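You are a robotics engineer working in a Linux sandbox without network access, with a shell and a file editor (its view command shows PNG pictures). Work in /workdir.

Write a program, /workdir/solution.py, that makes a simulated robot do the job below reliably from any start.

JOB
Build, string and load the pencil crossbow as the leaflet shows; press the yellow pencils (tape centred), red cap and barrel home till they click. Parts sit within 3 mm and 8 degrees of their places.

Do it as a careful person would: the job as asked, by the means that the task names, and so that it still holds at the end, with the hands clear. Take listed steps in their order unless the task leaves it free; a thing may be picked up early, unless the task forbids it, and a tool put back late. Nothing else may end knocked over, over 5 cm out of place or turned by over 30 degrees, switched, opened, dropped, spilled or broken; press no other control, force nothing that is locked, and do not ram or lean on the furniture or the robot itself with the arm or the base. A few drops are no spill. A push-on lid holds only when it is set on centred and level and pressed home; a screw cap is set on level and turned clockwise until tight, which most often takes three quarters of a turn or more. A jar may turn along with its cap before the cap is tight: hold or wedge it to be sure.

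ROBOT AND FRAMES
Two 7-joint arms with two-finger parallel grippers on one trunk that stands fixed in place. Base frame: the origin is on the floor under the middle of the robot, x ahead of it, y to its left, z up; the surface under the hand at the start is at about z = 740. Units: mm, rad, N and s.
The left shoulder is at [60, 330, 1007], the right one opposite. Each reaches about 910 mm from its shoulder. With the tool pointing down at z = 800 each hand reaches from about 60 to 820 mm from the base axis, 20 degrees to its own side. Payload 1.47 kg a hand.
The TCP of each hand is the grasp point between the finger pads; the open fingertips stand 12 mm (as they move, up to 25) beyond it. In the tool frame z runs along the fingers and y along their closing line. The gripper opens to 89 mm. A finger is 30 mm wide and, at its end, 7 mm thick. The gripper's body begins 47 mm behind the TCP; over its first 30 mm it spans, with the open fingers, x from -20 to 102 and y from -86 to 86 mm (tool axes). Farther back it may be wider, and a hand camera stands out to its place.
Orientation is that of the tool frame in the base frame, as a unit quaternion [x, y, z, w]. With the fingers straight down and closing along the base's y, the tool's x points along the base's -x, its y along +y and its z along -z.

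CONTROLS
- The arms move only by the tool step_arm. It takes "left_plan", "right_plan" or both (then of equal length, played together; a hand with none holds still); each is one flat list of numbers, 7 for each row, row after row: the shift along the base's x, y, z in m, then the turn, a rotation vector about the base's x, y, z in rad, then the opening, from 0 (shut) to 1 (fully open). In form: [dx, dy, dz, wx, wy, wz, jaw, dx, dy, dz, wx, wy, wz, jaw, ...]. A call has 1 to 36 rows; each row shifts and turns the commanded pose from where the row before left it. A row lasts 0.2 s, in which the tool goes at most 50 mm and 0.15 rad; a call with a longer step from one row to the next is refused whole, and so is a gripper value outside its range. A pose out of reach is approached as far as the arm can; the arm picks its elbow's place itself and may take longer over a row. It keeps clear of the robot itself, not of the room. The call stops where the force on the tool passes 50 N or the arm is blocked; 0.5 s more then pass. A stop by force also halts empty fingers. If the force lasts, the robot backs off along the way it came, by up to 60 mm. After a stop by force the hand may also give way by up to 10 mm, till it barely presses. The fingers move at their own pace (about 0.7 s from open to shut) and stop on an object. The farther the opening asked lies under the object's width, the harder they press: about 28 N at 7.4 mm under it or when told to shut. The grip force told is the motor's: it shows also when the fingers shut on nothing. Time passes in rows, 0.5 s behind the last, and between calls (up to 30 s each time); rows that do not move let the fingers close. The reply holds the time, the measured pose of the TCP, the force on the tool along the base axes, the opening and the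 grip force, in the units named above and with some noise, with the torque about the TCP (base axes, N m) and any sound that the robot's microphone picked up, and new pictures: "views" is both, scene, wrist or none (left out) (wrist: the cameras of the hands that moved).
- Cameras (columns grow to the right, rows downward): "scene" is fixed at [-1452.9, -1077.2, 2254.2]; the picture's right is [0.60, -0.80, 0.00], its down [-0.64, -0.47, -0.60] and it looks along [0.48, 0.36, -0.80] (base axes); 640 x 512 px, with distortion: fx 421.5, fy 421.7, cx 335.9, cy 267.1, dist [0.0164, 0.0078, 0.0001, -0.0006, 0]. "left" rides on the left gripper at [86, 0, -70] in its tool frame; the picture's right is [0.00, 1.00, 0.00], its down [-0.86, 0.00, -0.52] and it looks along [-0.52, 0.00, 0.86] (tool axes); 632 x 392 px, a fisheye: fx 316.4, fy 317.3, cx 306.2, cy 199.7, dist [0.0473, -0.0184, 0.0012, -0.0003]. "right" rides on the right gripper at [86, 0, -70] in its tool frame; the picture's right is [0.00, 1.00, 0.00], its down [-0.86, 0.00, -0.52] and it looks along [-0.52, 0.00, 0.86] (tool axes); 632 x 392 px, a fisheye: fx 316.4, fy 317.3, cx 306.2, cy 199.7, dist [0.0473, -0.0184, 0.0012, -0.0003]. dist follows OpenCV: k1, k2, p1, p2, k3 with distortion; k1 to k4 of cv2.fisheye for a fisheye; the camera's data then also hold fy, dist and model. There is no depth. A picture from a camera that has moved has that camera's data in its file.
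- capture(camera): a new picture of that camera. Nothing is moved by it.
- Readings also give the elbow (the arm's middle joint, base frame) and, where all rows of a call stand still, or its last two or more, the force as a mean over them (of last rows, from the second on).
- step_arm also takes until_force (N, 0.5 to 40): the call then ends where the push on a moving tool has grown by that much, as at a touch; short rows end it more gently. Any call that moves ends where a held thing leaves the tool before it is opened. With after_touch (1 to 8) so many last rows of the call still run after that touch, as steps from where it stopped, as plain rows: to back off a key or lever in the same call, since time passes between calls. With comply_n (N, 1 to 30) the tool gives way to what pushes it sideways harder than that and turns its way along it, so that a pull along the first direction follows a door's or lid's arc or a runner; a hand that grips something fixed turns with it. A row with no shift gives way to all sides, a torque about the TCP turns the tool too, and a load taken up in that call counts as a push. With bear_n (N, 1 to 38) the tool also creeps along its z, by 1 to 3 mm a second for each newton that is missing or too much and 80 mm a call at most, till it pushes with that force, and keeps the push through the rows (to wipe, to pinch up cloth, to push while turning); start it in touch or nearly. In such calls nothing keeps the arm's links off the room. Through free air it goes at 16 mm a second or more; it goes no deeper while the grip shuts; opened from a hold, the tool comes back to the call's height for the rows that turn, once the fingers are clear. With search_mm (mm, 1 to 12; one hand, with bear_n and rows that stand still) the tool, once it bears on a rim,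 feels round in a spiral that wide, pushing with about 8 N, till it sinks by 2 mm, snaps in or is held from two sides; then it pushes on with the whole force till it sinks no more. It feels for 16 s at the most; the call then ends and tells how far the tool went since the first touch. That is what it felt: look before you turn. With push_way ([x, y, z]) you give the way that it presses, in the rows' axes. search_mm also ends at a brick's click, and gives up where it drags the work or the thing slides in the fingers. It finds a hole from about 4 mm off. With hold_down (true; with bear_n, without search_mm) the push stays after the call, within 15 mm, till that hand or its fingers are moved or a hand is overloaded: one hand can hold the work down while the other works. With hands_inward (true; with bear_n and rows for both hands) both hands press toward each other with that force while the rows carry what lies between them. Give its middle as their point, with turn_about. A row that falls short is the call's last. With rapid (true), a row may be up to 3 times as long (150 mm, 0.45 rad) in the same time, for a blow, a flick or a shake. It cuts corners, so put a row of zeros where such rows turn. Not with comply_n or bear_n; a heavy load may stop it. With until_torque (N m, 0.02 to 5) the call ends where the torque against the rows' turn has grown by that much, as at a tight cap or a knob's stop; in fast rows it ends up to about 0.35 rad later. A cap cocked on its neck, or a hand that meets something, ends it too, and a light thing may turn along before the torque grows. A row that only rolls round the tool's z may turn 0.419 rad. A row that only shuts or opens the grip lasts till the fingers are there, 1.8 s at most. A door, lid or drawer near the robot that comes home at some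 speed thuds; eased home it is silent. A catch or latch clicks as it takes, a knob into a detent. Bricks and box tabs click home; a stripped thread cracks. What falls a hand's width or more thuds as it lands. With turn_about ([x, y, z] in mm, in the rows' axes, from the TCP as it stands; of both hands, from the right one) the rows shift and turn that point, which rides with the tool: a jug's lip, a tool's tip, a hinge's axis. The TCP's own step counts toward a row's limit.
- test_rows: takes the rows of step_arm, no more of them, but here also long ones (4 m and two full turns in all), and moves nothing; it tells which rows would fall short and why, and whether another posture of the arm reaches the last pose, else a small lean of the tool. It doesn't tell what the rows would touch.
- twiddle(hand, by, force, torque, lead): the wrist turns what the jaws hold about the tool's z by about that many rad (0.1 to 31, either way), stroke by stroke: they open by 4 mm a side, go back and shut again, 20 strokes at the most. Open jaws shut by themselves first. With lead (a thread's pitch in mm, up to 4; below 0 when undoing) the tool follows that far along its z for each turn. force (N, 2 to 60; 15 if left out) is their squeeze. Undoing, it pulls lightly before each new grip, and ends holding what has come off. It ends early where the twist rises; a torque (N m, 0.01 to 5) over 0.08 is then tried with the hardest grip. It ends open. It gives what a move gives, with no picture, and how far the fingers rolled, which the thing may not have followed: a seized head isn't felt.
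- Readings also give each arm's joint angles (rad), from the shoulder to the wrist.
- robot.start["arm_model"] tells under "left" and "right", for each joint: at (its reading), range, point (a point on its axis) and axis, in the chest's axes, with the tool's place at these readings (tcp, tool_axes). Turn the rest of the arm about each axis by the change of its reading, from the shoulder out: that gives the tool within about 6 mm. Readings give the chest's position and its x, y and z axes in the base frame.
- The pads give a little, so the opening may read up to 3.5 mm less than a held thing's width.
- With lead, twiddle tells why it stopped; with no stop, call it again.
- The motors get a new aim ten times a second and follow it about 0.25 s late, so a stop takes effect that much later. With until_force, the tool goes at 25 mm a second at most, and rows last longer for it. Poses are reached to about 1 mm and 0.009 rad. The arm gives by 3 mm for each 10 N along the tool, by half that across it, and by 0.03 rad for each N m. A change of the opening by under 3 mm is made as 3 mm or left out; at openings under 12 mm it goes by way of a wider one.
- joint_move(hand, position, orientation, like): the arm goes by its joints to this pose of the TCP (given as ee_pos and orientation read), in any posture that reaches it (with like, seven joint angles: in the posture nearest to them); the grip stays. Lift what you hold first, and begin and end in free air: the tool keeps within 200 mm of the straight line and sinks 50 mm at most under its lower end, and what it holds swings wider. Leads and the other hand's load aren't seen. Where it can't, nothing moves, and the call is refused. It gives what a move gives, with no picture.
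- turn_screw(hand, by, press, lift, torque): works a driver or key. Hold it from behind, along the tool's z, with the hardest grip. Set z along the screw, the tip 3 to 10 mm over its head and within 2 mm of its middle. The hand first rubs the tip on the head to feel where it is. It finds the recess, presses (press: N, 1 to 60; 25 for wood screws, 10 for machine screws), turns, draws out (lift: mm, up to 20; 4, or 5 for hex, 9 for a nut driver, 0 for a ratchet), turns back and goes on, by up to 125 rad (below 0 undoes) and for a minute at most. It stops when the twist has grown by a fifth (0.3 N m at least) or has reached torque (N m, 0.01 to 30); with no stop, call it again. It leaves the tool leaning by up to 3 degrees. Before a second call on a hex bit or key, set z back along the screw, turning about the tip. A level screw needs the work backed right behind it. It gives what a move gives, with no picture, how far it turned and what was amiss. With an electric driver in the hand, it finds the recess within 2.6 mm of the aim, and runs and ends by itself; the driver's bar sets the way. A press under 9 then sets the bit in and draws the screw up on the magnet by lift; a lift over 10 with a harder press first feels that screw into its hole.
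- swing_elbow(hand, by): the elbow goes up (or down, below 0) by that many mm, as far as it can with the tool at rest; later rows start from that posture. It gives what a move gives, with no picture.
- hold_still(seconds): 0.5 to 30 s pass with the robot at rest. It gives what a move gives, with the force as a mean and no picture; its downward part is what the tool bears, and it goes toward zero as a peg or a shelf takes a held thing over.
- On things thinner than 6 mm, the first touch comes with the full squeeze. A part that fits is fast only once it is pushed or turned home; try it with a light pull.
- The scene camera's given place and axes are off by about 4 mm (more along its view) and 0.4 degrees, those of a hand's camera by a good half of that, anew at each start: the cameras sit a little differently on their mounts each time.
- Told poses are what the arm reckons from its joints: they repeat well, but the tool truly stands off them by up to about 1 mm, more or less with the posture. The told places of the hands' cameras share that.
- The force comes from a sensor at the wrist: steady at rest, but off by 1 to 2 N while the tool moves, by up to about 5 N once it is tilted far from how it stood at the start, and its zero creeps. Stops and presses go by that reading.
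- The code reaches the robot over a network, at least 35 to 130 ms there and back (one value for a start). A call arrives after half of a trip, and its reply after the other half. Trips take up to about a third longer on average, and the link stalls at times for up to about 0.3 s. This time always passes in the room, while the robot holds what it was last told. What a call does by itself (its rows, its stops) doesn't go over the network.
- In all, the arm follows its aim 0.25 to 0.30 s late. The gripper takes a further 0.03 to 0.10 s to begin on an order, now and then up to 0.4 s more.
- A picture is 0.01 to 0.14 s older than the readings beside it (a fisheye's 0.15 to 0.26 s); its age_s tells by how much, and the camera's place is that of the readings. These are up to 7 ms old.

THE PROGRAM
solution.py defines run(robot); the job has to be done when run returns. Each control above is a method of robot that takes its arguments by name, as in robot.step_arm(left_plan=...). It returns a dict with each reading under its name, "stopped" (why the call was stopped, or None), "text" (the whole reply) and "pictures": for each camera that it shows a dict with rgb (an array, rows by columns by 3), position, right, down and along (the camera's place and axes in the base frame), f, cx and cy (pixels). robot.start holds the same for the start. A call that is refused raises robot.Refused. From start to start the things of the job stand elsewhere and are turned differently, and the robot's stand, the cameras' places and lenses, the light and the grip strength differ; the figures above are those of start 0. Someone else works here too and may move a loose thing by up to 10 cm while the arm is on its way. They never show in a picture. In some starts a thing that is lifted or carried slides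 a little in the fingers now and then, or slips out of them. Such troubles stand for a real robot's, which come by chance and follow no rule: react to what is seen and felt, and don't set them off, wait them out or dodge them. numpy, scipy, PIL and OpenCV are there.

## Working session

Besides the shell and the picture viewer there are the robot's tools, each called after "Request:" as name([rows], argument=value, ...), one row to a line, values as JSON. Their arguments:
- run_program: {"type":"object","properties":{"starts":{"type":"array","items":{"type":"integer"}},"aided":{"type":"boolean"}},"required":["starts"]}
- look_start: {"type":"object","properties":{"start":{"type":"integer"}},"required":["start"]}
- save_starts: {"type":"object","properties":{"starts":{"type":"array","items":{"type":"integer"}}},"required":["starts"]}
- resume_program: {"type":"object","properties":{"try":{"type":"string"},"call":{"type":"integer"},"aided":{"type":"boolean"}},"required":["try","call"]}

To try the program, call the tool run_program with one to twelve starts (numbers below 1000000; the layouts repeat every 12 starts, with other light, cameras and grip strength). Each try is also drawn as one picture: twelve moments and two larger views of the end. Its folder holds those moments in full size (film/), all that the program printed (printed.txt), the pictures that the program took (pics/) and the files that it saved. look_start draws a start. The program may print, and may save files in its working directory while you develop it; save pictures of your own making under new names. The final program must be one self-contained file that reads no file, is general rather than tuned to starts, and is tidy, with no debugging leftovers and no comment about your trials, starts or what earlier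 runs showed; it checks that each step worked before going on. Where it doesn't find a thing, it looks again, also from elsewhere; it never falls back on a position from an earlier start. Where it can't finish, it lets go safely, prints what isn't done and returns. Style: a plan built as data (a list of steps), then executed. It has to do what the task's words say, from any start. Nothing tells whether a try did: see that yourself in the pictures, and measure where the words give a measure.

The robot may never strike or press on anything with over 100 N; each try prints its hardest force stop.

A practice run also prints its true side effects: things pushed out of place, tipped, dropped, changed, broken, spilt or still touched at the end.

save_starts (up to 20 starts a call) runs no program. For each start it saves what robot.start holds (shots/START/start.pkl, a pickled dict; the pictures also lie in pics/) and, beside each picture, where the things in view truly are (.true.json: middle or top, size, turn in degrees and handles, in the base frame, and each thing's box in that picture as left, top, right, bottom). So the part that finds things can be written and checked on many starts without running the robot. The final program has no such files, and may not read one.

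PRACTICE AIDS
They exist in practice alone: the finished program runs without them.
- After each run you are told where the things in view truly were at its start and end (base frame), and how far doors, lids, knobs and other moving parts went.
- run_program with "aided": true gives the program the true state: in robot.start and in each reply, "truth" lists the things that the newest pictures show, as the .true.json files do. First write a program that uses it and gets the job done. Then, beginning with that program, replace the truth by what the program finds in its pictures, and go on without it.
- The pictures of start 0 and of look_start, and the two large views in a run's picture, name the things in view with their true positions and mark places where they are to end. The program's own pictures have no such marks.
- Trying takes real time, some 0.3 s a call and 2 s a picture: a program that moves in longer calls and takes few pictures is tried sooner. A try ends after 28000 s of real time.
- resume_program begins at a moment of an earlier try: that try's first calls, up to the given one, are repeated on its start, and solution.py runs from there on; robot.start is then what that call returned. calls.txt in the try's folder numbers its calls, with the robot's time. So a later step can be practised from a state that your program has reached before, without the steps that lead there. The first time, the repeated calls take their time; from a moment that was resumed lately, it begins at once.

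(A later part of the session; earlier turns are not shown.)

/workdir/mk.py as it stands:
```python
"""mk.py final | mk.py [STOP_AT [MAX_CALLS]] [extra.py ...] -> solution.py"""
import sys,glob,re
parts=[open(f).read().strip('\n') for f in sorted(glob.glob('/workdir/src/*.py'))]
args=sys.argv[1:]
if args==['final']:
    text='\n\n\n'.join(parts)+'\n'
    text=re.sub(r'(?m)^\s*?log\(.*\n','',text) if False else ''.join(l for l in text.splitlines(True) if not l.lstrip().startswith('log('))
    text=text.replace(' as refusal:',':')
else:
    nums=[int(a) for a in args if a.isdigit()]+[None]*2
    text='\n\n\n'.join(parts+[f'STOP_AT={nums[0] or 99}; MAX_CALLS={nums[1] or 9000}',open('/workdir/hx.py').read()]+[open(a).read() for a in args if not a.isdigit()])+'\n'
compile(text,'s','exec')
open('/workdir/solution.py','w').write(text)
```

```bash
cd /workdir; wc -l src/*.py hx.py mk.py dry.py; cat src/a_geom.py src/b_models.py
```

```text
   183 src/a_geom.py
   126 src/b_models.py
   330 src/c_fit.py
   379 src/d_find.py
   209 src/e_arm.py
   288 src/f_cell.py
   424 src/g_grasp.py
   535 src/h_steps.py
    80 hx.py
    13 mk.py
    89 dry.py
  2656 total
"""Builds, strings and loads the pencil crossbow.

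Every part is found by fitting a solid model of it to the edges in the pictures of the hand cameras.
Lengths are in mm, angles in degrees unless they are rotation vectors, and poses are 4 x 4 matrices.
"""
import collections
import functools
import itertools

import cv2
import numpy as np
from scipy.spatial import ConvexHull, cKDTree
from scipy.spatial.transform import Rotation

HANDS = ("left", "right")
EX, EY, EZ = np.eye(3)


class Failure(Exception):
    """A step that could not be done."""


# ---------------------------------------------------------------- poses

def pose(rotation=None, place=(0, 0, 0)):
    T = np.eye(4)
    if rotation is not None:
        T[:3, :3] = rotation
    T[:3, 3] = place
    return T


def shift(x=0.0, y=0.0, z=0.0):
    return pose(None, (x, y, z))


def rotation(vector):
    return cv2.Rodrigues(np.array(vector, float))[0]


def rotation_vector(R):
    return Rotation.from_matrix(R[:3, :3]).as_rotvec()


def turn(axis, degrees):
    return pose(rotation(np.radians(degrees) * np.asarray(axis, float)))


def inverse(T):
    return pose(T[:3, :3].T, -T[:3, :3].T @ T[:3, 3])


def apply(T, points):
    return np.asarray(points, float) @ T[:3, :3].T + T[:3, 3]


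def unit(v):
    v = np.asarray(v, float)
    return v / np.maximum(np.linalg.norm(v, axis=-1, keepdims=True), 1e-12)


def nudged(T, twist):
    """T shifted by twist[:3] and turned about its own origin by twist[3:], both along the outer axes."""
    return pose(rotation(twist[3:]) @ T[:3, :3], T[:3, 3] + twist[:3])


def twist_between(A, B):
    """The nudge that takes A to B."""
    return np.r_[B[:3, 3] - A[:3, 3], rotation_vector(B[:3, :3] @ A[:3, :3].T)]


def apart(A, B):
    """Distance and angle between two poses."""
    d = twist_between(A, B)
    return np.linalg.norm(d[:3]), np.degrees(np.linalg.norm(d[3:]))


def heading(v):
    return np.degrees(np.arctan2(v[1], v[0]))


def wrap(degrees):
    return (degrees + 180) % 360 - 180


def angle(a, b):
    return np.degrees(np.arccos(np.clip(unit(a) @ unit(b), -1, 1)))


def raised(T, by):
    return shift(z=by) @ T


DOWN = turn(EY, 180)


# ---------------------------------------------------------------- solid models

def box(x0, x1, y0, y1, z0, z1):
    return np.array(list(itertools.product((x0, x1), (y0, y1), (z0, z1))), float)


def rod(stations, sides=12, phase=0.0):
    """A convex body of revolution about x, from (x, radius) pairs."""
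    a = np.radians(phase) + 2 * np.pi * np.arange(sides) / sides
    return np.vstack([np.c_[np.full(sides, x), r * np.cos(a), r * np.sin(a)] for x, r in stations])


def mirrored(pieces, axis):
    return pieces + [p * np.where(np.arange(3) == axis, -1, 1) for p in pieces]


def faces_and_edges(vertices):
    hull = ConvexHull(vertices)
    planes, face = [], []
    for e in hull.equations:
        same = [i for i, p in enumerate(planes) if np.abs(p - e).max() < 1e-4]
        face.append(same[0] if same else len(planes))
        if not same:
            planes.append(e)
    edges = []
    for i, corners in enumerate(hull.simplices):
        for k, j in enumerate(hull.neighbors[i]):
            if j > i and face[i] != face[j]:
                edges.append((corners[k - 1], corners[k - 2], face[i], face[j]))
    return np.array(planes), edges


class Shape:
    """A union of convex pieces, with sample points along its real edges."""

    def __init__(self, pieces, spacing=1.5, crease=40):
        self.pieces = [np.asarray(p, float) for p in pieces]
        self.corners = np.vstack(self.pieces)
        self.centre = (self.corners.min(0) + self.corners.max(0)) / 2
        self.half = np.ptp(self.corners, axis=0) / 2
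        self.radius = np.linalg.norm(self.corners - self.centre, axis=1).max()
        solids = [faces_and_edges(p) for p in self.pieces]
        self.planes = np.vstack([s[0] for s in solids])
        self.first = np.cumsum([0] + [len(s[0]) for s in solids[:-1]])
        volumes = [ConvexHull(p).volume for p in self.pieces]
        self.weight_centre = np.average([p.mean(0) for p in self.pieces], axis=0, weights=volumes)
        rows, offset = [], 0
        for vertices, (planes, edges) in zip(self.pieces, solids):
            for a, b, f, g in edges:
                length = np.linalg.norm(vertices[b] - vertices[a])
                count = int(round(length / max(spacing, length / 40)))
                rows += [np.r_[offset + a, offset + b, (k + .5) / count, planes[f, :3], planes[g, :3]]
                         for k in range(count)]
            offset += len(vertices)
        rows = np.array(rows)
        a, b = self.corners[rows[:, 0].astype(int)], self.corners[rows[:, 1].astype(int)]
        points, along, n1, n2 = a + (b - a) * rows[:, 2:3], unit(b - a), rows[:, 3:6], rows[:, 6:9]
        around = [np.cos(a) * n1 + np.sin(a) * np.cross(along, n1) for a in np.radians(np.arange(3.7, 360, 10))]
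        filled = np.mean([self.depth(points + 0.12 * way) > 0 for way in around], axis=0)
        alone = 0.5 - np.arccos(np.clip((n1 * n2).sum(1), -1, 1)) / (2 * np.pi)
        hollow = (filled > 0.56) & (filled < 0.9)
        keep = hollow | (filled < 0.44) | (np.abs(filled - alone) < 0.03) & (alone > 0.4)
        first, double = cKDTree(points).query_pairs(0.3 * spacing, output_type="ndarray").T
        keep[double[keep[first] & (alone[double] <= 0.4)]] = False
        self.points, self.along, self.n1, self.n2 = points[keep], along[keep], n1[keep], n2[keep]
        self.sharp = (hollow | (alone < 0.5 - crease / 360))[keep]
        self.hollow = hollow[keep]
        self.skin = np.vstack([self.corners, self.points])
        # The few edges across a long, thin shape are all that tells its place along itself.
        self.emphasis = 1 + 4 * (np.abs(self.along[:, 0]) < 0.5) * (self.half[0] > 6 * self.half[1])

    def depth(self, points):
        """How far inside the shape the points are; outside, minus a lower bound of the distance."""
        d = points @ self.planes[:, :3].T + self.planes[:, 3]
        return -np.maximum.reduceat(d, self.first, axis=-1).min(-1)

    def hides(self, points, eye):
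        """Whether the shape stands between each point and the eye."""
        at = points @ self.planes[:, :3].T + self.planes[:, 3]
        rate = (eye - points) @ self.planes[:, :3].T
        rate = np.where(np.abs(rate) < 1e-9, 1e-9, rate)
        t = -(at + 0.03) / rate
        enter = np.maximum.reduceat(np.where(rate < 0, t, 0), self.first, axis=-1)
        leave = np.minimum.reduceat(np.where(rate > 0, t, 1), self.first, axis=-1)
        return (np.maximum(enter, 0) < np.minimum(leave, 1)).any(-1)


# ---------------------------------------------------------------- the parts, the jig and the hand

TABLE = 740.0
BOARD = 9.0
JIG_TOP = 26.0
RACK_RESTS = [(x, y, 7.5, 23.3) for x in (-80, -40, 0, 40) for y in (-40, 60)] + [
    (80, 45, 7.5, 23.7), (80, 95, 7.5, 23.7), (80, -94.4, 9.3, 23.1), (80, -20, 5, 26.5)]
TRAY_RESTS = [(-43, -121.5, 6.5, 19.4), (-43, 121.5, 6.5, 19.4)]


def prism(outline, y0, y1):
    """An outline of (x, z) pairs, drawn out along y."""
    return np.array([[x, y, z] for x, z in outline for y in (y0, y1)], float)


def swapped(pieces, order):
    return [p[:, order] for p in pieces]


def sleeve(length, outer, inner, bottom=None):
    """A square tube along x with a chamfered mouth; with a bottom, its -x end is shut."""
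    def wall(out, hole, half):
        rear = [(-length, hole + 1.1), (1.1 - length, hole)] if bottom is None else [(-length, hole)]
        return prism([(-length, out), (length, out), (length, hole + 1.1), (length - 1.1, hole)] + rear, -half, half)

    pieces = mirrored([wall(outer[1], inner[1], outer[0])], 2)
    pieces += mirrored(swapped([wall(outer[0], inner[0], outer[1])], [0, 2, 1]), 1)
    return pieces + ([] if bottom is None else [box(-length, bottom, -inner[0], inner[0], -inner[1], inner[1])])


def jig_shape():
    """Its origin is on the table under the saddle, and x points the way the crossbow shoots."""
    rim = prism([(14.5, 48), (18.5, 48), (18.5, 52.5), (15.65, 52.5), (14.5, 51.35)], -18.5, 18.5)
    clip = prism([(8.65, 53), (11.9, 53), (11.9, 59.8), (10.35, 59.8), (8.65, 57)], 30.3, 38.1)
    pieces = [box(-165, 75, -87.5, 87.5, 0, 26.1), box(-18.5, 18.5, -18.5, 18.5, 26.1, 48),
              box(24.8, 56.1, -8.9, 8.9, 26.1, 67.7), box(-91.4, -81.6, -12.4, 12.4, 26.1, 60)]
    sides = [box(-11.9, 11.9, 30.3, 38.1, 26.1, 53), box(-91.4, -81.6, 8.8, 12.4, 60, 65.7)]
    return Shape(pieces + mirrored([rim], 0) + mirrored(swapped([rim], [1, 0, 2]) + sides + mirrored([clip], 0), 1))


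def board_shape(rests):
    """A board with rests on it, each given as x, y, half width and height."""
    return Shape([box(-110, 110, -150, 150, 0, BOARD)] +
                 [box(x - half, x + half, y - 3.2, y + 3.2, BOARD, top) for x, y, half, top in rests])


def saddle_shape():
    return Shape([box(-14, 14, -14, 14, 0, 5)] + mirrored(mirrored([box(9, 14, 9, 14, 5, 19.5)], 0), 1), 1.2)


def cap_shape():
    side = [box(-17.1, 17.1, 14.85, 17.1, 0, 5.9), box(8.5, 20.55, 4.6, 7.4, 9.2, 16.2),
            box(43.4, 55.2, 4.6, 7.4, 9.2, 16.2), box(5.8, 8.5, 2.5, 7.4, 9.2, 16.2)]
    side += mirrored([box(14.55, 17.1, 9.1, 14.85, 0, 5.9)], 0)
    return Shape([box(-17.1, 17.1, -17.1, 17.1, 5.9, 9.2), box(17.1, 55.2, -7.4, 7.4, 5.9, 9.2)] + mirrored(side, 1), 1.2)


def peg_shape():
    upper = prism([(-44.2, 20.75), (-7.5, 18.8), (20, 18.4), (27.7, 16.9), (27.7, 14.3), (21.6, 12.25),
                   (-7.5, 12.25), (-44.2, 18.5)], -4.65, 4.65)
    lower = upper * [1, 1, -1] + [0, 0, 24.5]
    return Shape(sleeve(12.8, (10.85, 6.1), (8.45, 3.8), -9.9) + [upper, lower, box(-5.4, 4.8, -5.75, 5.75, 6.1, 20.4)], 1.2)


def tip_shape():
    upright = shift(-5.45) @ turn(EY, -90)
    pin = [apply(upright, rod([(6.7, 2.8), (21.15, 2.8)])), apply(upright, rod([(17.7, 3.6), (19.9, 3.6)]))]
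    return Shape(sleeve(11.5, (11.5, 6.7), (8.45, 3.8), -9.15) + pin, 1.2)


SHAPES = {
    "jig": jig_shape(),
    "rack": board_shape(RACK_RESTS),
    "tray": board_shape(TRAY_RESTS),
    "label": Shape([box(13, 99, -144, -130, BOARD - 1, BOARD)]),
    "leaflet": Shape([prism([(0, 0), (147, 264), (294, 0)], -211.3, 211.3)]),
    "saddle": saddle_shape(),
    "cap": cap_shape(),
    "band": Shape(sleeve(7.1, (10.9, 6.1), (8.4, 3.8)), 1.0),
    "peg": peg_shape(),
    "tip": tip_shape(),
    "yellow": Shape([rod([(-87.5, 4), (87.5, 4)], 6), rod([(-14, 4.02), (14, 4.02)], 6)]),
    "green": Shape([rod([(-87.5, 4), (87.5, 4)], 6)]),
    "barrel": Shape([rod([(-40, 3.95), (40, 3.95)], 16)]),
    "dart": Shape([rod([(-79.7, 1.45), (0, 1.45)]), rod([(0, 5.95), (11.9, 5.95), (14.3, 4.9), (16.7, 3.1)], 16)], 1.2),
}
SYMMETRIES = {kind: [np.eye(4)] for kind in SHAPES}
SYMMETRIES["saddle"] = [turn(EZ, a) for a in (0, 90, 180, 270)]
SYMMETRIES["band"] = [np.eye(4)] + [turn(axis, 180) for axis in (EX, EY, EZ)]
SYMMETRIES["yellow"] = SYMMETRIES["green"] = SYMMETRIES["barrel"] = [np.eye(4), turn(EZ, 180)]


def fingertip(opening):
    """How far the fingertips stand beyond the TCP."""
    return np.interp(opening, [0, 13, 22, 31, 45, 67, 89], [24.6, 25.3, 25.1, 25.0, 23.4, 19.5, 12.2])


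@functools.lru_cache(None)
def fingers_at(opening):
    gap, end = opening / 2, fingertip(opening)
    plate = [(s * x, z) for s in (-1, 1) for x, z in ((16, end - 45), (16, end - 2.3), (13.7, end))]
    pad = [(s * x, z) for s in (-1, 1) for x, z in ((14.6, end - 39), (14.6, end - 3.4), (12.3, end - 1.1))]
    return Shape(mirrored([prism(plate, gap + 1.9, gap + 6.75), prism(pad, gap, gap + 1.9)], 1))


def fingers(opening):
    return fingers_at(round(2 * max(opening, 0)) / 2)


@functools.lru_cache(None)
def knuckles(opening):
    """The fingers' parts behind their plates."""
    gap, end = opening / 2, fingertip(opening)
    return Shape(mirrored([box(-10.5, 10.5, gap + 6.75, gap + 11.5, end - 45, end - 9), box(-17, 17, 0, gap + 28, -47, end - 45)], 1), 3)


@functools.lru_cache(None)
def palm(opening):
    """The gripper's body with its camera and the wrist, a little larger than they are."""
    wide = 65 + 0.27 * opening
    return Shape([box(-24, 24, -wide, wide, -77, -45), box(-44, 44, -wide, wide, -150, -75), box(24, 108, -24, 24, -107, -45),
                  apply(turn(EY, 90), rod([(150, 57), (290, 57)], 8))], 8)


def hand_shapes(opening):
    return [fingers(opening), knuckles(round(opening)), palm(30 * np.ceil(opening / 30))]
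```

```bash
cd /workdir; cat src/c_fit.py
```

```text
# ---------------------------------------------------------------- cameras

class Mount:
    """Where a hand's camera sits, with the errors found by calibration."""

    # shift and turn on the hand, focal length, principal point, offset of the arm's reckoning
    SPREAD = np.array([2.5] * 3 + [0.005] * 3 + [0.004, 2.5, 2.5] + [0.6] * 3)

    def __init__(self, tool, picture):
        self.told = inverse(tool) @ camera_pose(picture)
        self.error = np.zeros(12)
        self.wood = np.array([0.03, -0.25])

    def place(self):
        return nudged(self.told, self.error[:6])

    def true_tool(self, reading):
        return shift(*self.error[9:]) @ reading

    def reading_for(self, tool):
        return shift(*-self.error[9:]) @ tool


def camera_pose(picture):
    axes = np.array([picture["right"], picture["down"], picture["along"]], float).T
    return pose(Rotation.from_matrix(axes).as_matrix(), picture["position"])


class View:
    """One picture of a hand camera."""

    SPREAD = np.array([0.35] * 3 + [0.0015] * 3)

    def __init__(self, hand, mount, picture, tcp, opening):
        self.hand, self.mount, self.opening = hand, mount, opening
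        self.rgb = np.ascontiguousarray(picture["rgb"])
        self.size = np.array(self.rgb.shape[1::-1])
        self.focal = np.array([picture["f"], picture["fy"]])
        self.middle = np.array([picture["cx"], picture["cy"]])
        self.dist = np.array(picture["dist"], float)
        self.reading = pose(camera_pose(picture)[:3, :3] @ mount.told[:3, :3].T, tcp)
        self.error = np.zeros(6)

    def tool(self):
        return nudged(self.mount.true_tool(self.reading), self.error)

    def camera(self):
        return self.tool() @ self.mount.place()

    def eye(self):
        return self.camera()[:3, 3]

    def bend(self, theta):
        t, k = theta * theta, self.dist
        return 1 + t * (k[0] + t * (k[1] + t * (k[2] + t * k[3])))

    def project(self, points):
        q = apply(inverse(self.camera()), points)
        r = np.maximum(np.hypot(q[..., 0], q[..., 1]), 1e-9)
        theta = np.arctan2(r, q[..., 2])
        lens = self.mount.error[6:9]
        scale = theta * self.bend(np.minimum(theta, 1.4)) / r * (1 + lens[0])
        return self.middle + lens[1:] + self.focal * q[..., :2] * scale[..., None]

    def rays(self, pixels):
        lens = self.mount.error[6:9]
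        xy = (np.asarray(pixels, float) - self.middle - lens[1:]) / self.focal / (1 + lens[0])
        d = np.maximum(np.linalg.norm(xy, axis=-1), 1e-9)
        theta = d
        for _ in range(5):
            theta = d / self.bend(theta)
        q = np.concatenate([xy * (np.sin(theta) / d)[..., None], np.cos(theta)[..., None]], -1)
        return q @ self.camera()[:3, :3].T

    def at_height(self, pixels, z):
        d, eye = self.rays(pixels), self.eye()
        return eye + d * ((z - eye[2]) / np.minimum(d[..., 2], -1e-3))[..., None]

    def inside(self, pixels, margin=4):
        near_middle = np.linalg.norm((pixels - self.middle) / self.focal, axis=-1) < 1.08
        return ((pixels > margin) & (pixels < self.size - 1 - margin)).all(-1) & near_middle


@functools.lru_cache(10)
def smooth(view):
    """The picture with its grain evened out, and nearer to linear in the light."""
    return cv2.GaussianBlur(255 * (view.rgb.astype(np.float32) / 255) ** 1.6, (0, 0), 0.7)


def gradient(image):
    return [cv2.Sobel(image, -1, *order, scale=0.125) for order in ((1, 0), (0, 1))]


def sample(image, pixels):
    m = np.asarray(pixels, np.float32)
    flat = m.reshape(-1, 2)
    count = len(flat)
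    flat = np.resize(flat, (-(-max(count, 1) // 256), 256, 2)) if count else np.zeros((1, 256, 2), np.float32)
    out = cv2.remap(image, flat, None, cv2.INTER_LINEAR, borderMode=cv2.BORDER_REPLICATE)
    return out.reshape((-1,) + image.shape[2:])[:count].reshape(m.shape[:-1] + image.shape[2:])


# ---------------------------------------------------------------- fitting models to edges

LOOSE = np.array([30.0] * 3 + [0.5] * 3)
BLUR_SPREAD = 0.25  # pixels by which blur and shading may swell or shrink an outline


class Body:
    """A shape at a pose: in the base frame, or in a tool's frame where a hand is named.

    spread says how far a fit may move it, in its own axes; None leaves it where it is.
    """

    def __init__(self, shape, T, spread=None, hand=None, colour=None):
        self.shape, self.T, self.hand, self.colour = shape, T, hand, colour
        self.spread = None if spread is None else np.array(spread, float)
        self.score = self.support = self.swell = self.agreement = self.merit = 0.0

    def middle(self):
        return apply(self.T, self.shape.centre)

    def heights(self):
        z = self.shape.corners @ self.T[2, :3] + self.T[2, 3]
        return z.min(), z.max()

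    def seen_at(self, view):
        if self.hand is None:
            return self.T
        return view.tool() @ self.T if self.hand == view.hand else None


def in_line(eye, a, size_a, b, size_b):
    """Whether two balls may overlap as seen from the eye."""
    widths = [np.degrees(np.arcsin(size / d)) if size < d else 180
              for size, d in ((size_a, np.linalg.norm(a - eye)), (size_b, np.linalg.norm(b - eye)))]
    return angle(a - eye, b - eye) < sum(widths)


def visible_edges(view, body, others, most=None):
    """Indices of the body's edge samples that the view shows, and which of them lie on its outline."""
    T, s, eye = body.seen_at(view), body.shape, view.eye()
    local = apply(inverse(T), eye)
    to_eye = unit(local - s.points)
    f1, f2 = (to_eye * s.n1).sum(1), (to_eye * s.n2).sum(1)
    outline = (f1 * f2 < 0) & ~s.hollow
    index = np.flatnonzero((outline | s.sharp & (np.maximum(f1, f2) > 0)) & view.inside(view.project(apply(T, s.points))))
    index = index[::1 + len(index) // (most or 9999)]
    index = index[~s.hides(s.points[index], local)]
    for other in others:
        O = None if other is body else other.seen_at(view)
        if O is not None and len(index) and in_line(eye, apply(T, s.centre), s.radius, apply(O, other.shape.centre), other.shape.radius):
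            back = inverse(O)
            index = index[~other.shape.hides(apply(back @ T, s.points[index]), apply(back, eye))]
    return index, outline[index]


def find_edges(view, pixels, normals, reach, likeness=None, outward=None):
    """Looks across each expected edge. Gives the offset of the edge found, and how much it counts."""
    steps = np.arange(-reach - 1, reach + 1.01, 0.5)
    line = pixels[:, None] + normals[:, None] * steps[:, None]
    side = np.c_[-normals[:, 1], normals[:, 0]][:, None]
    profile = sum(sample(smooth(view), line + k * side) for k in (-1.5, 0, 1.5)) / 3
    slope = np.linalg.norm(profile[:, 2:] - profile[:, :-2], axis=2)
    contrast = 0.65 * slope / (profile[:, 1:-1].mean(2) + 20)
    peak = (slope[:, 1:-1] >= slope[:, 2:]) & (slope[:, 1:-1] >= slope[:, :-2])
    worth = peak * np.sqrt(contrast[:, 1:-1]) * np.exp(-0.5 * (steps[2:-2] / (0.7 * reach)) ** 2)
    if likeness is not None:
        out = (normals * outward[:, None] * 2.0)[:, None]
        within, beyond = sample(likeness, line[:, 2:-2] - out), sample(likeness, line[:, 2:-2] + out)
        agrees = np.where(outward[:, None] != 0, 0.15 + 0.5 * within + np.clip(within - beyond, 0, 1), 0.3 + within)
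        worth = worth * agrees
    row, j = np.arange(len(pixels)), worth.argmax(1) + 1
    a, b, c = slope[row, j - 1], slope[row, j], slope[row, j + 1]
    offset = steps[j + 1] + 0.5 * np.clip(0.5 * (a - c) / np.minimum(a - 2 * b + c, -1e-6), -1, 1)
    return offset, np.clip((contrast[row, j] - 0.015) / 0.05, 0, 1) * (worth.max(1) > 0)


def expected_edges(view, body, others, most=None):
    """The body's edge samples in the picture: indices, pixels, normals, outward sides, and shares of a full sample."""
    index, outline = visible_edges(view, body, others, most)
    T, s = body.seen_at(view), body.shape
    points = s.points[index]
    pixels, along, out = view.project(apply(T, [points, points + 0.1 * s.along[index], points + 0.1 * (s.n1 + s.n2)[index]]))
    along = along - pixels
    normals = unit(np.c_[-along[:, 1], along[:, 0]])
    outward = np.sign(((out - pixels) * normals).sum(1)) * outline
    share = np.linalg.norm(along, axis=1) / (0.1 * view.focal[0]) * np.linalg.norm(apply(T, points) - view.eye(), axis=1)
    return index, pixels, normals, outward, np.clip(share, 0, 1)


def measure(view, body, others, reach):
    """As expected_edges, but with the pixels at which edges were found, and with their weights."""
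    index, pixels, normals, outward, share = expected_edges(view, body, others)
    if not len(index):
        return None
    likeness = colour_map(view, body.colour) if body.colour in SOLID else None
    offset, weight = find_edges(view, pixels, normals, reach, likeness, outward)
    return index, pixels + normals * offset[:, None], normals, outward, weight, share


@functools.lru_cache(6)
def edge_field(view, colour, blur):
    """Blurred edge strength by doubled direction, and the gradient of the colour's likeness."""
    level = smooth(view).mean(2, keepdims=True) + 20
    gx, gy = (slope / level for slope in gradient(smooth(view)))
    doubled = np.dstack([(gx * gx - gy * gy).sum(2), 2 * (gx * gy).sum(2)])
    power = np.linalg.norm(doubled, axis=2, keepdims=True)
    like = colour_map(view, colour) if colour in SOLID else np.zeros(view.rgb.shape[:2], np.float32)
    field = np.dstack([doubled / (power + 0.05 ** 2), *gradient(4 * like)])
    return cv2.GaussianBlur(field, (0, 0), blur) * (blur / 1.5)


def align(body, views, shifts, screens=(), most=120, blur=1.5):
    """Moves the body by that one of the shifts (outer axes) with which its edges agree best. Gives the agreement."""
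    votes, total = np.zeros(len(shifts)), 1e-6
    for view in views:
        index, pixels, n, outward, share = expected_edges(view, body, list(screens) + own_fingers(view, [body]), most)
        share = share * body.shape.emphasis[index]
        centre = apply(body.seen_at(view), body.shape.centre)
        moves = shifts if body.hand is None else shifts @ view.tool()[:3, :3].T
        field = sample(edge_field(view, body.colour, blur), pixels + (view.project(centre + moves) - view.project(centre))[:, None])
        wanted = np.c_[n[:, 0] ** 2 - n[:, 1] ** 2, 2 * n[:, 0] * n[:, 1], -n * outward[:, None]] * share[:, None]
        votes += field.reshape(len(shifts), -1) @ wanted.ravel()
        total += share.sum()
    votes = votes / total - 0.001 * np.linalg.norm(shifts, axis=1)
    body.T = shift(*shifts[votes.argmax()]) @ body.T
    return votes.max()


def agreement(body, views, screens=(), blur=0.8):
    return align(body, views, np.zeros((1, 3)), screens, None, blur)


def sweep(body, views, reach, screens=(), step=1.0):
    """Moves the body along its own x to where its edges agree best."""
    def vote(offset):
        return agreement(Body(body.shape, body.T @ shift(offset), None, body.hand, body.colour), views, screens, 1.5) - 0.001 * abs(offset)

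    body.T = body.T @ shift(max(grid(reach, step=step)[:, 0], key=vote))
    return body


def grid(*spans, step=1.0):
    return np.array(list(itertools.product(*[step * np.arange(-round(s / step), round(s / step) + 1) for s in spans])))


def own_fingers(view, bodies):
    """The fingers of the view's hand as a screen, unless they are among the bodies."""
    shape = fingers(view.opening)
    return [] if any(b.shape is shape and b.hand == view.hand for b in bodies) else [Body(shape, np.eye(4), hand=view.hand)]


def fit(bodies, views, reaches=(6, 4, 2.5, 1.5), screens=(), calibrate=False, settle=True):
    """Moves the bodies, and the views a little, until the models lie on the pictures' edges.

    screens are bodies that only hide things. Each body's score is the share of its edges that were found.
    """
    slots, spreads = {}, []
    mounts = list({id(v.mount): v.mount for v in views}.values()) if calibrate else []
    movers = [b for b in bodies if b.spread is not None]
    for thing in movers + (list(views) if settle else []) + mounts:
        slots[id(thing)] = len(spreads)
        spreads += list(thing.spread) + [BLUR_SPREAD] if isinstance(thing, Body) else list(thing.SPREAD)
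    prior = 1 / np.array(spreads) ** 2
    starts = {id(b): b.T for b in movers}
    everything = list(bodies) + list(screens)
    for reach in reaches:
        found = []
        for view in views:
            others = everything + own_fingers(view, bodies)
            found += [(view, b, measure(view, b, others, reach)) for b in bodies if b.seen_at(view) is not None]
        found = [f for f in found if f[2] is not None]
        for tolerance in (max(0.6, reach / 2), max(0.5, reach / 4)):
            state = np.zeros(len(prior))
            for b in movers:
                state[slots[id(b)]:][:7] = np.r_[twist_between(np.eye(4), inverse(starts[id(b)]) @ b.T), b.swell]
            for thing in (list(views) if settle else []) + mounts:
                state[slots[id(thing)]:][:len(thing.error)] = thing.error
            H, g = np.diag(prior), prior * state
            tally = {id(b): np.array([0.0, 1e-6]) for b in bodies}
            for view, body, (index, pixels, normals, outward, weight, share) in found:
                residual, columns, J = linearise(view, body, index, pixels, normals, outward, slots)
                w = weight * share / (1 + (residual / tolerance) ** 2) ** 2
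                H[np.ix_(columns, columns)] += J.T @ (J * w[:, None])
                g[columns] += J.T @ (residual * w)
                tally[id(body)] += (weight * share * np.exp(-0.5 * (residual / 0.7) ** 2)).sum(), share.sum()
            step = -np.linalg.solve(H, g)
            for b in movers:
                b.T = b.T @ nudged(np.eye(4), step[slots[id(b)]:][:6])
                b.swell += step[slots[id(b)] + 6]
            for thing in (list(views) if settle else []) + mounts:
                thing.error = thing.error + step[slots[id(thing)]:][:len(thing.error)]
    for b in bodies:
        b.score, b.support = tally[id(b)][0] / tally[id(b)][1], tally[id(b)][1]
    return bodies[0]


def linearise(view, body, index, pixels, normals, outward, slots):
    """Residuals in pixels, and their derivatives by the unknowns that have a slot."""
    T, tool = body.seen_at(view), view.tool()
    X = apply(T, body.shape.points[index])
    probe = view.project(X + 0.01 * np.vstack([np.zeros(3), np.eye(3)])[:, None])
    residual = ((probe[0] - pixels) * normals).sum(1) + body.swell * outward
    g = ((probe[1:] - probe[0]) * normals).sum(2).T / 0.01
    free = float(body.hand is None)
    columns, blocks = [], [np.zeros((len(X), 0))]

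    def add(thing, *parts):
        if id(thing) in slots:
            blocks.extend(parts)
            columns.extend(slots[id(thing)] + np.arange(sum(p.shape[1] for p in parts)))

    add(body, g @ T[:3, :3], np.cross(X - T[:3, 3], g) @ T[:3, :3], outward[:, None])
    add(view, -g * free, -np.cross(X - tool[:3, 3], g) * free)
    add(view.mount, -g @ tool[:3, :3], -np.cross(X - view.eye(), g) @ tool[:3, :3],
        ((probe[0] - view.middle) * normals).sum(1, keepdims=True), normals, -g * free)
    return residual, np.array(columns, int), np.hstack(blocks)


def calibrate(jig, views):
    """Finds the errors of the cameras, and the jig's pose, from pictures of the jig and the open fingers."""
    for view in views:
        alone = Body(jig.shape, jig.T, (8, 8, 8, 0.02, 0.02, 0.02))
        align(alone, [view], grid(14, 14, 0), most=400)
        fit([alone], [view], (6, 5, 4, 3, 2), settle=False)
        view.error = twist_between(view.mount.true_tool(view.reading), jig.T @ inverse(alone.T) @ view.tool())
    fit([jig], views, (2, 2, 2), calibrate=True)
    hands = [Body(fingers(v.opening), np.eye(4), hand=v.hand) for v in {v.hand: v for v in views}.values()]
    return fit([jig] + hands, views, (6, 4, 3, 2, 1.5), calibrate=True)
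```

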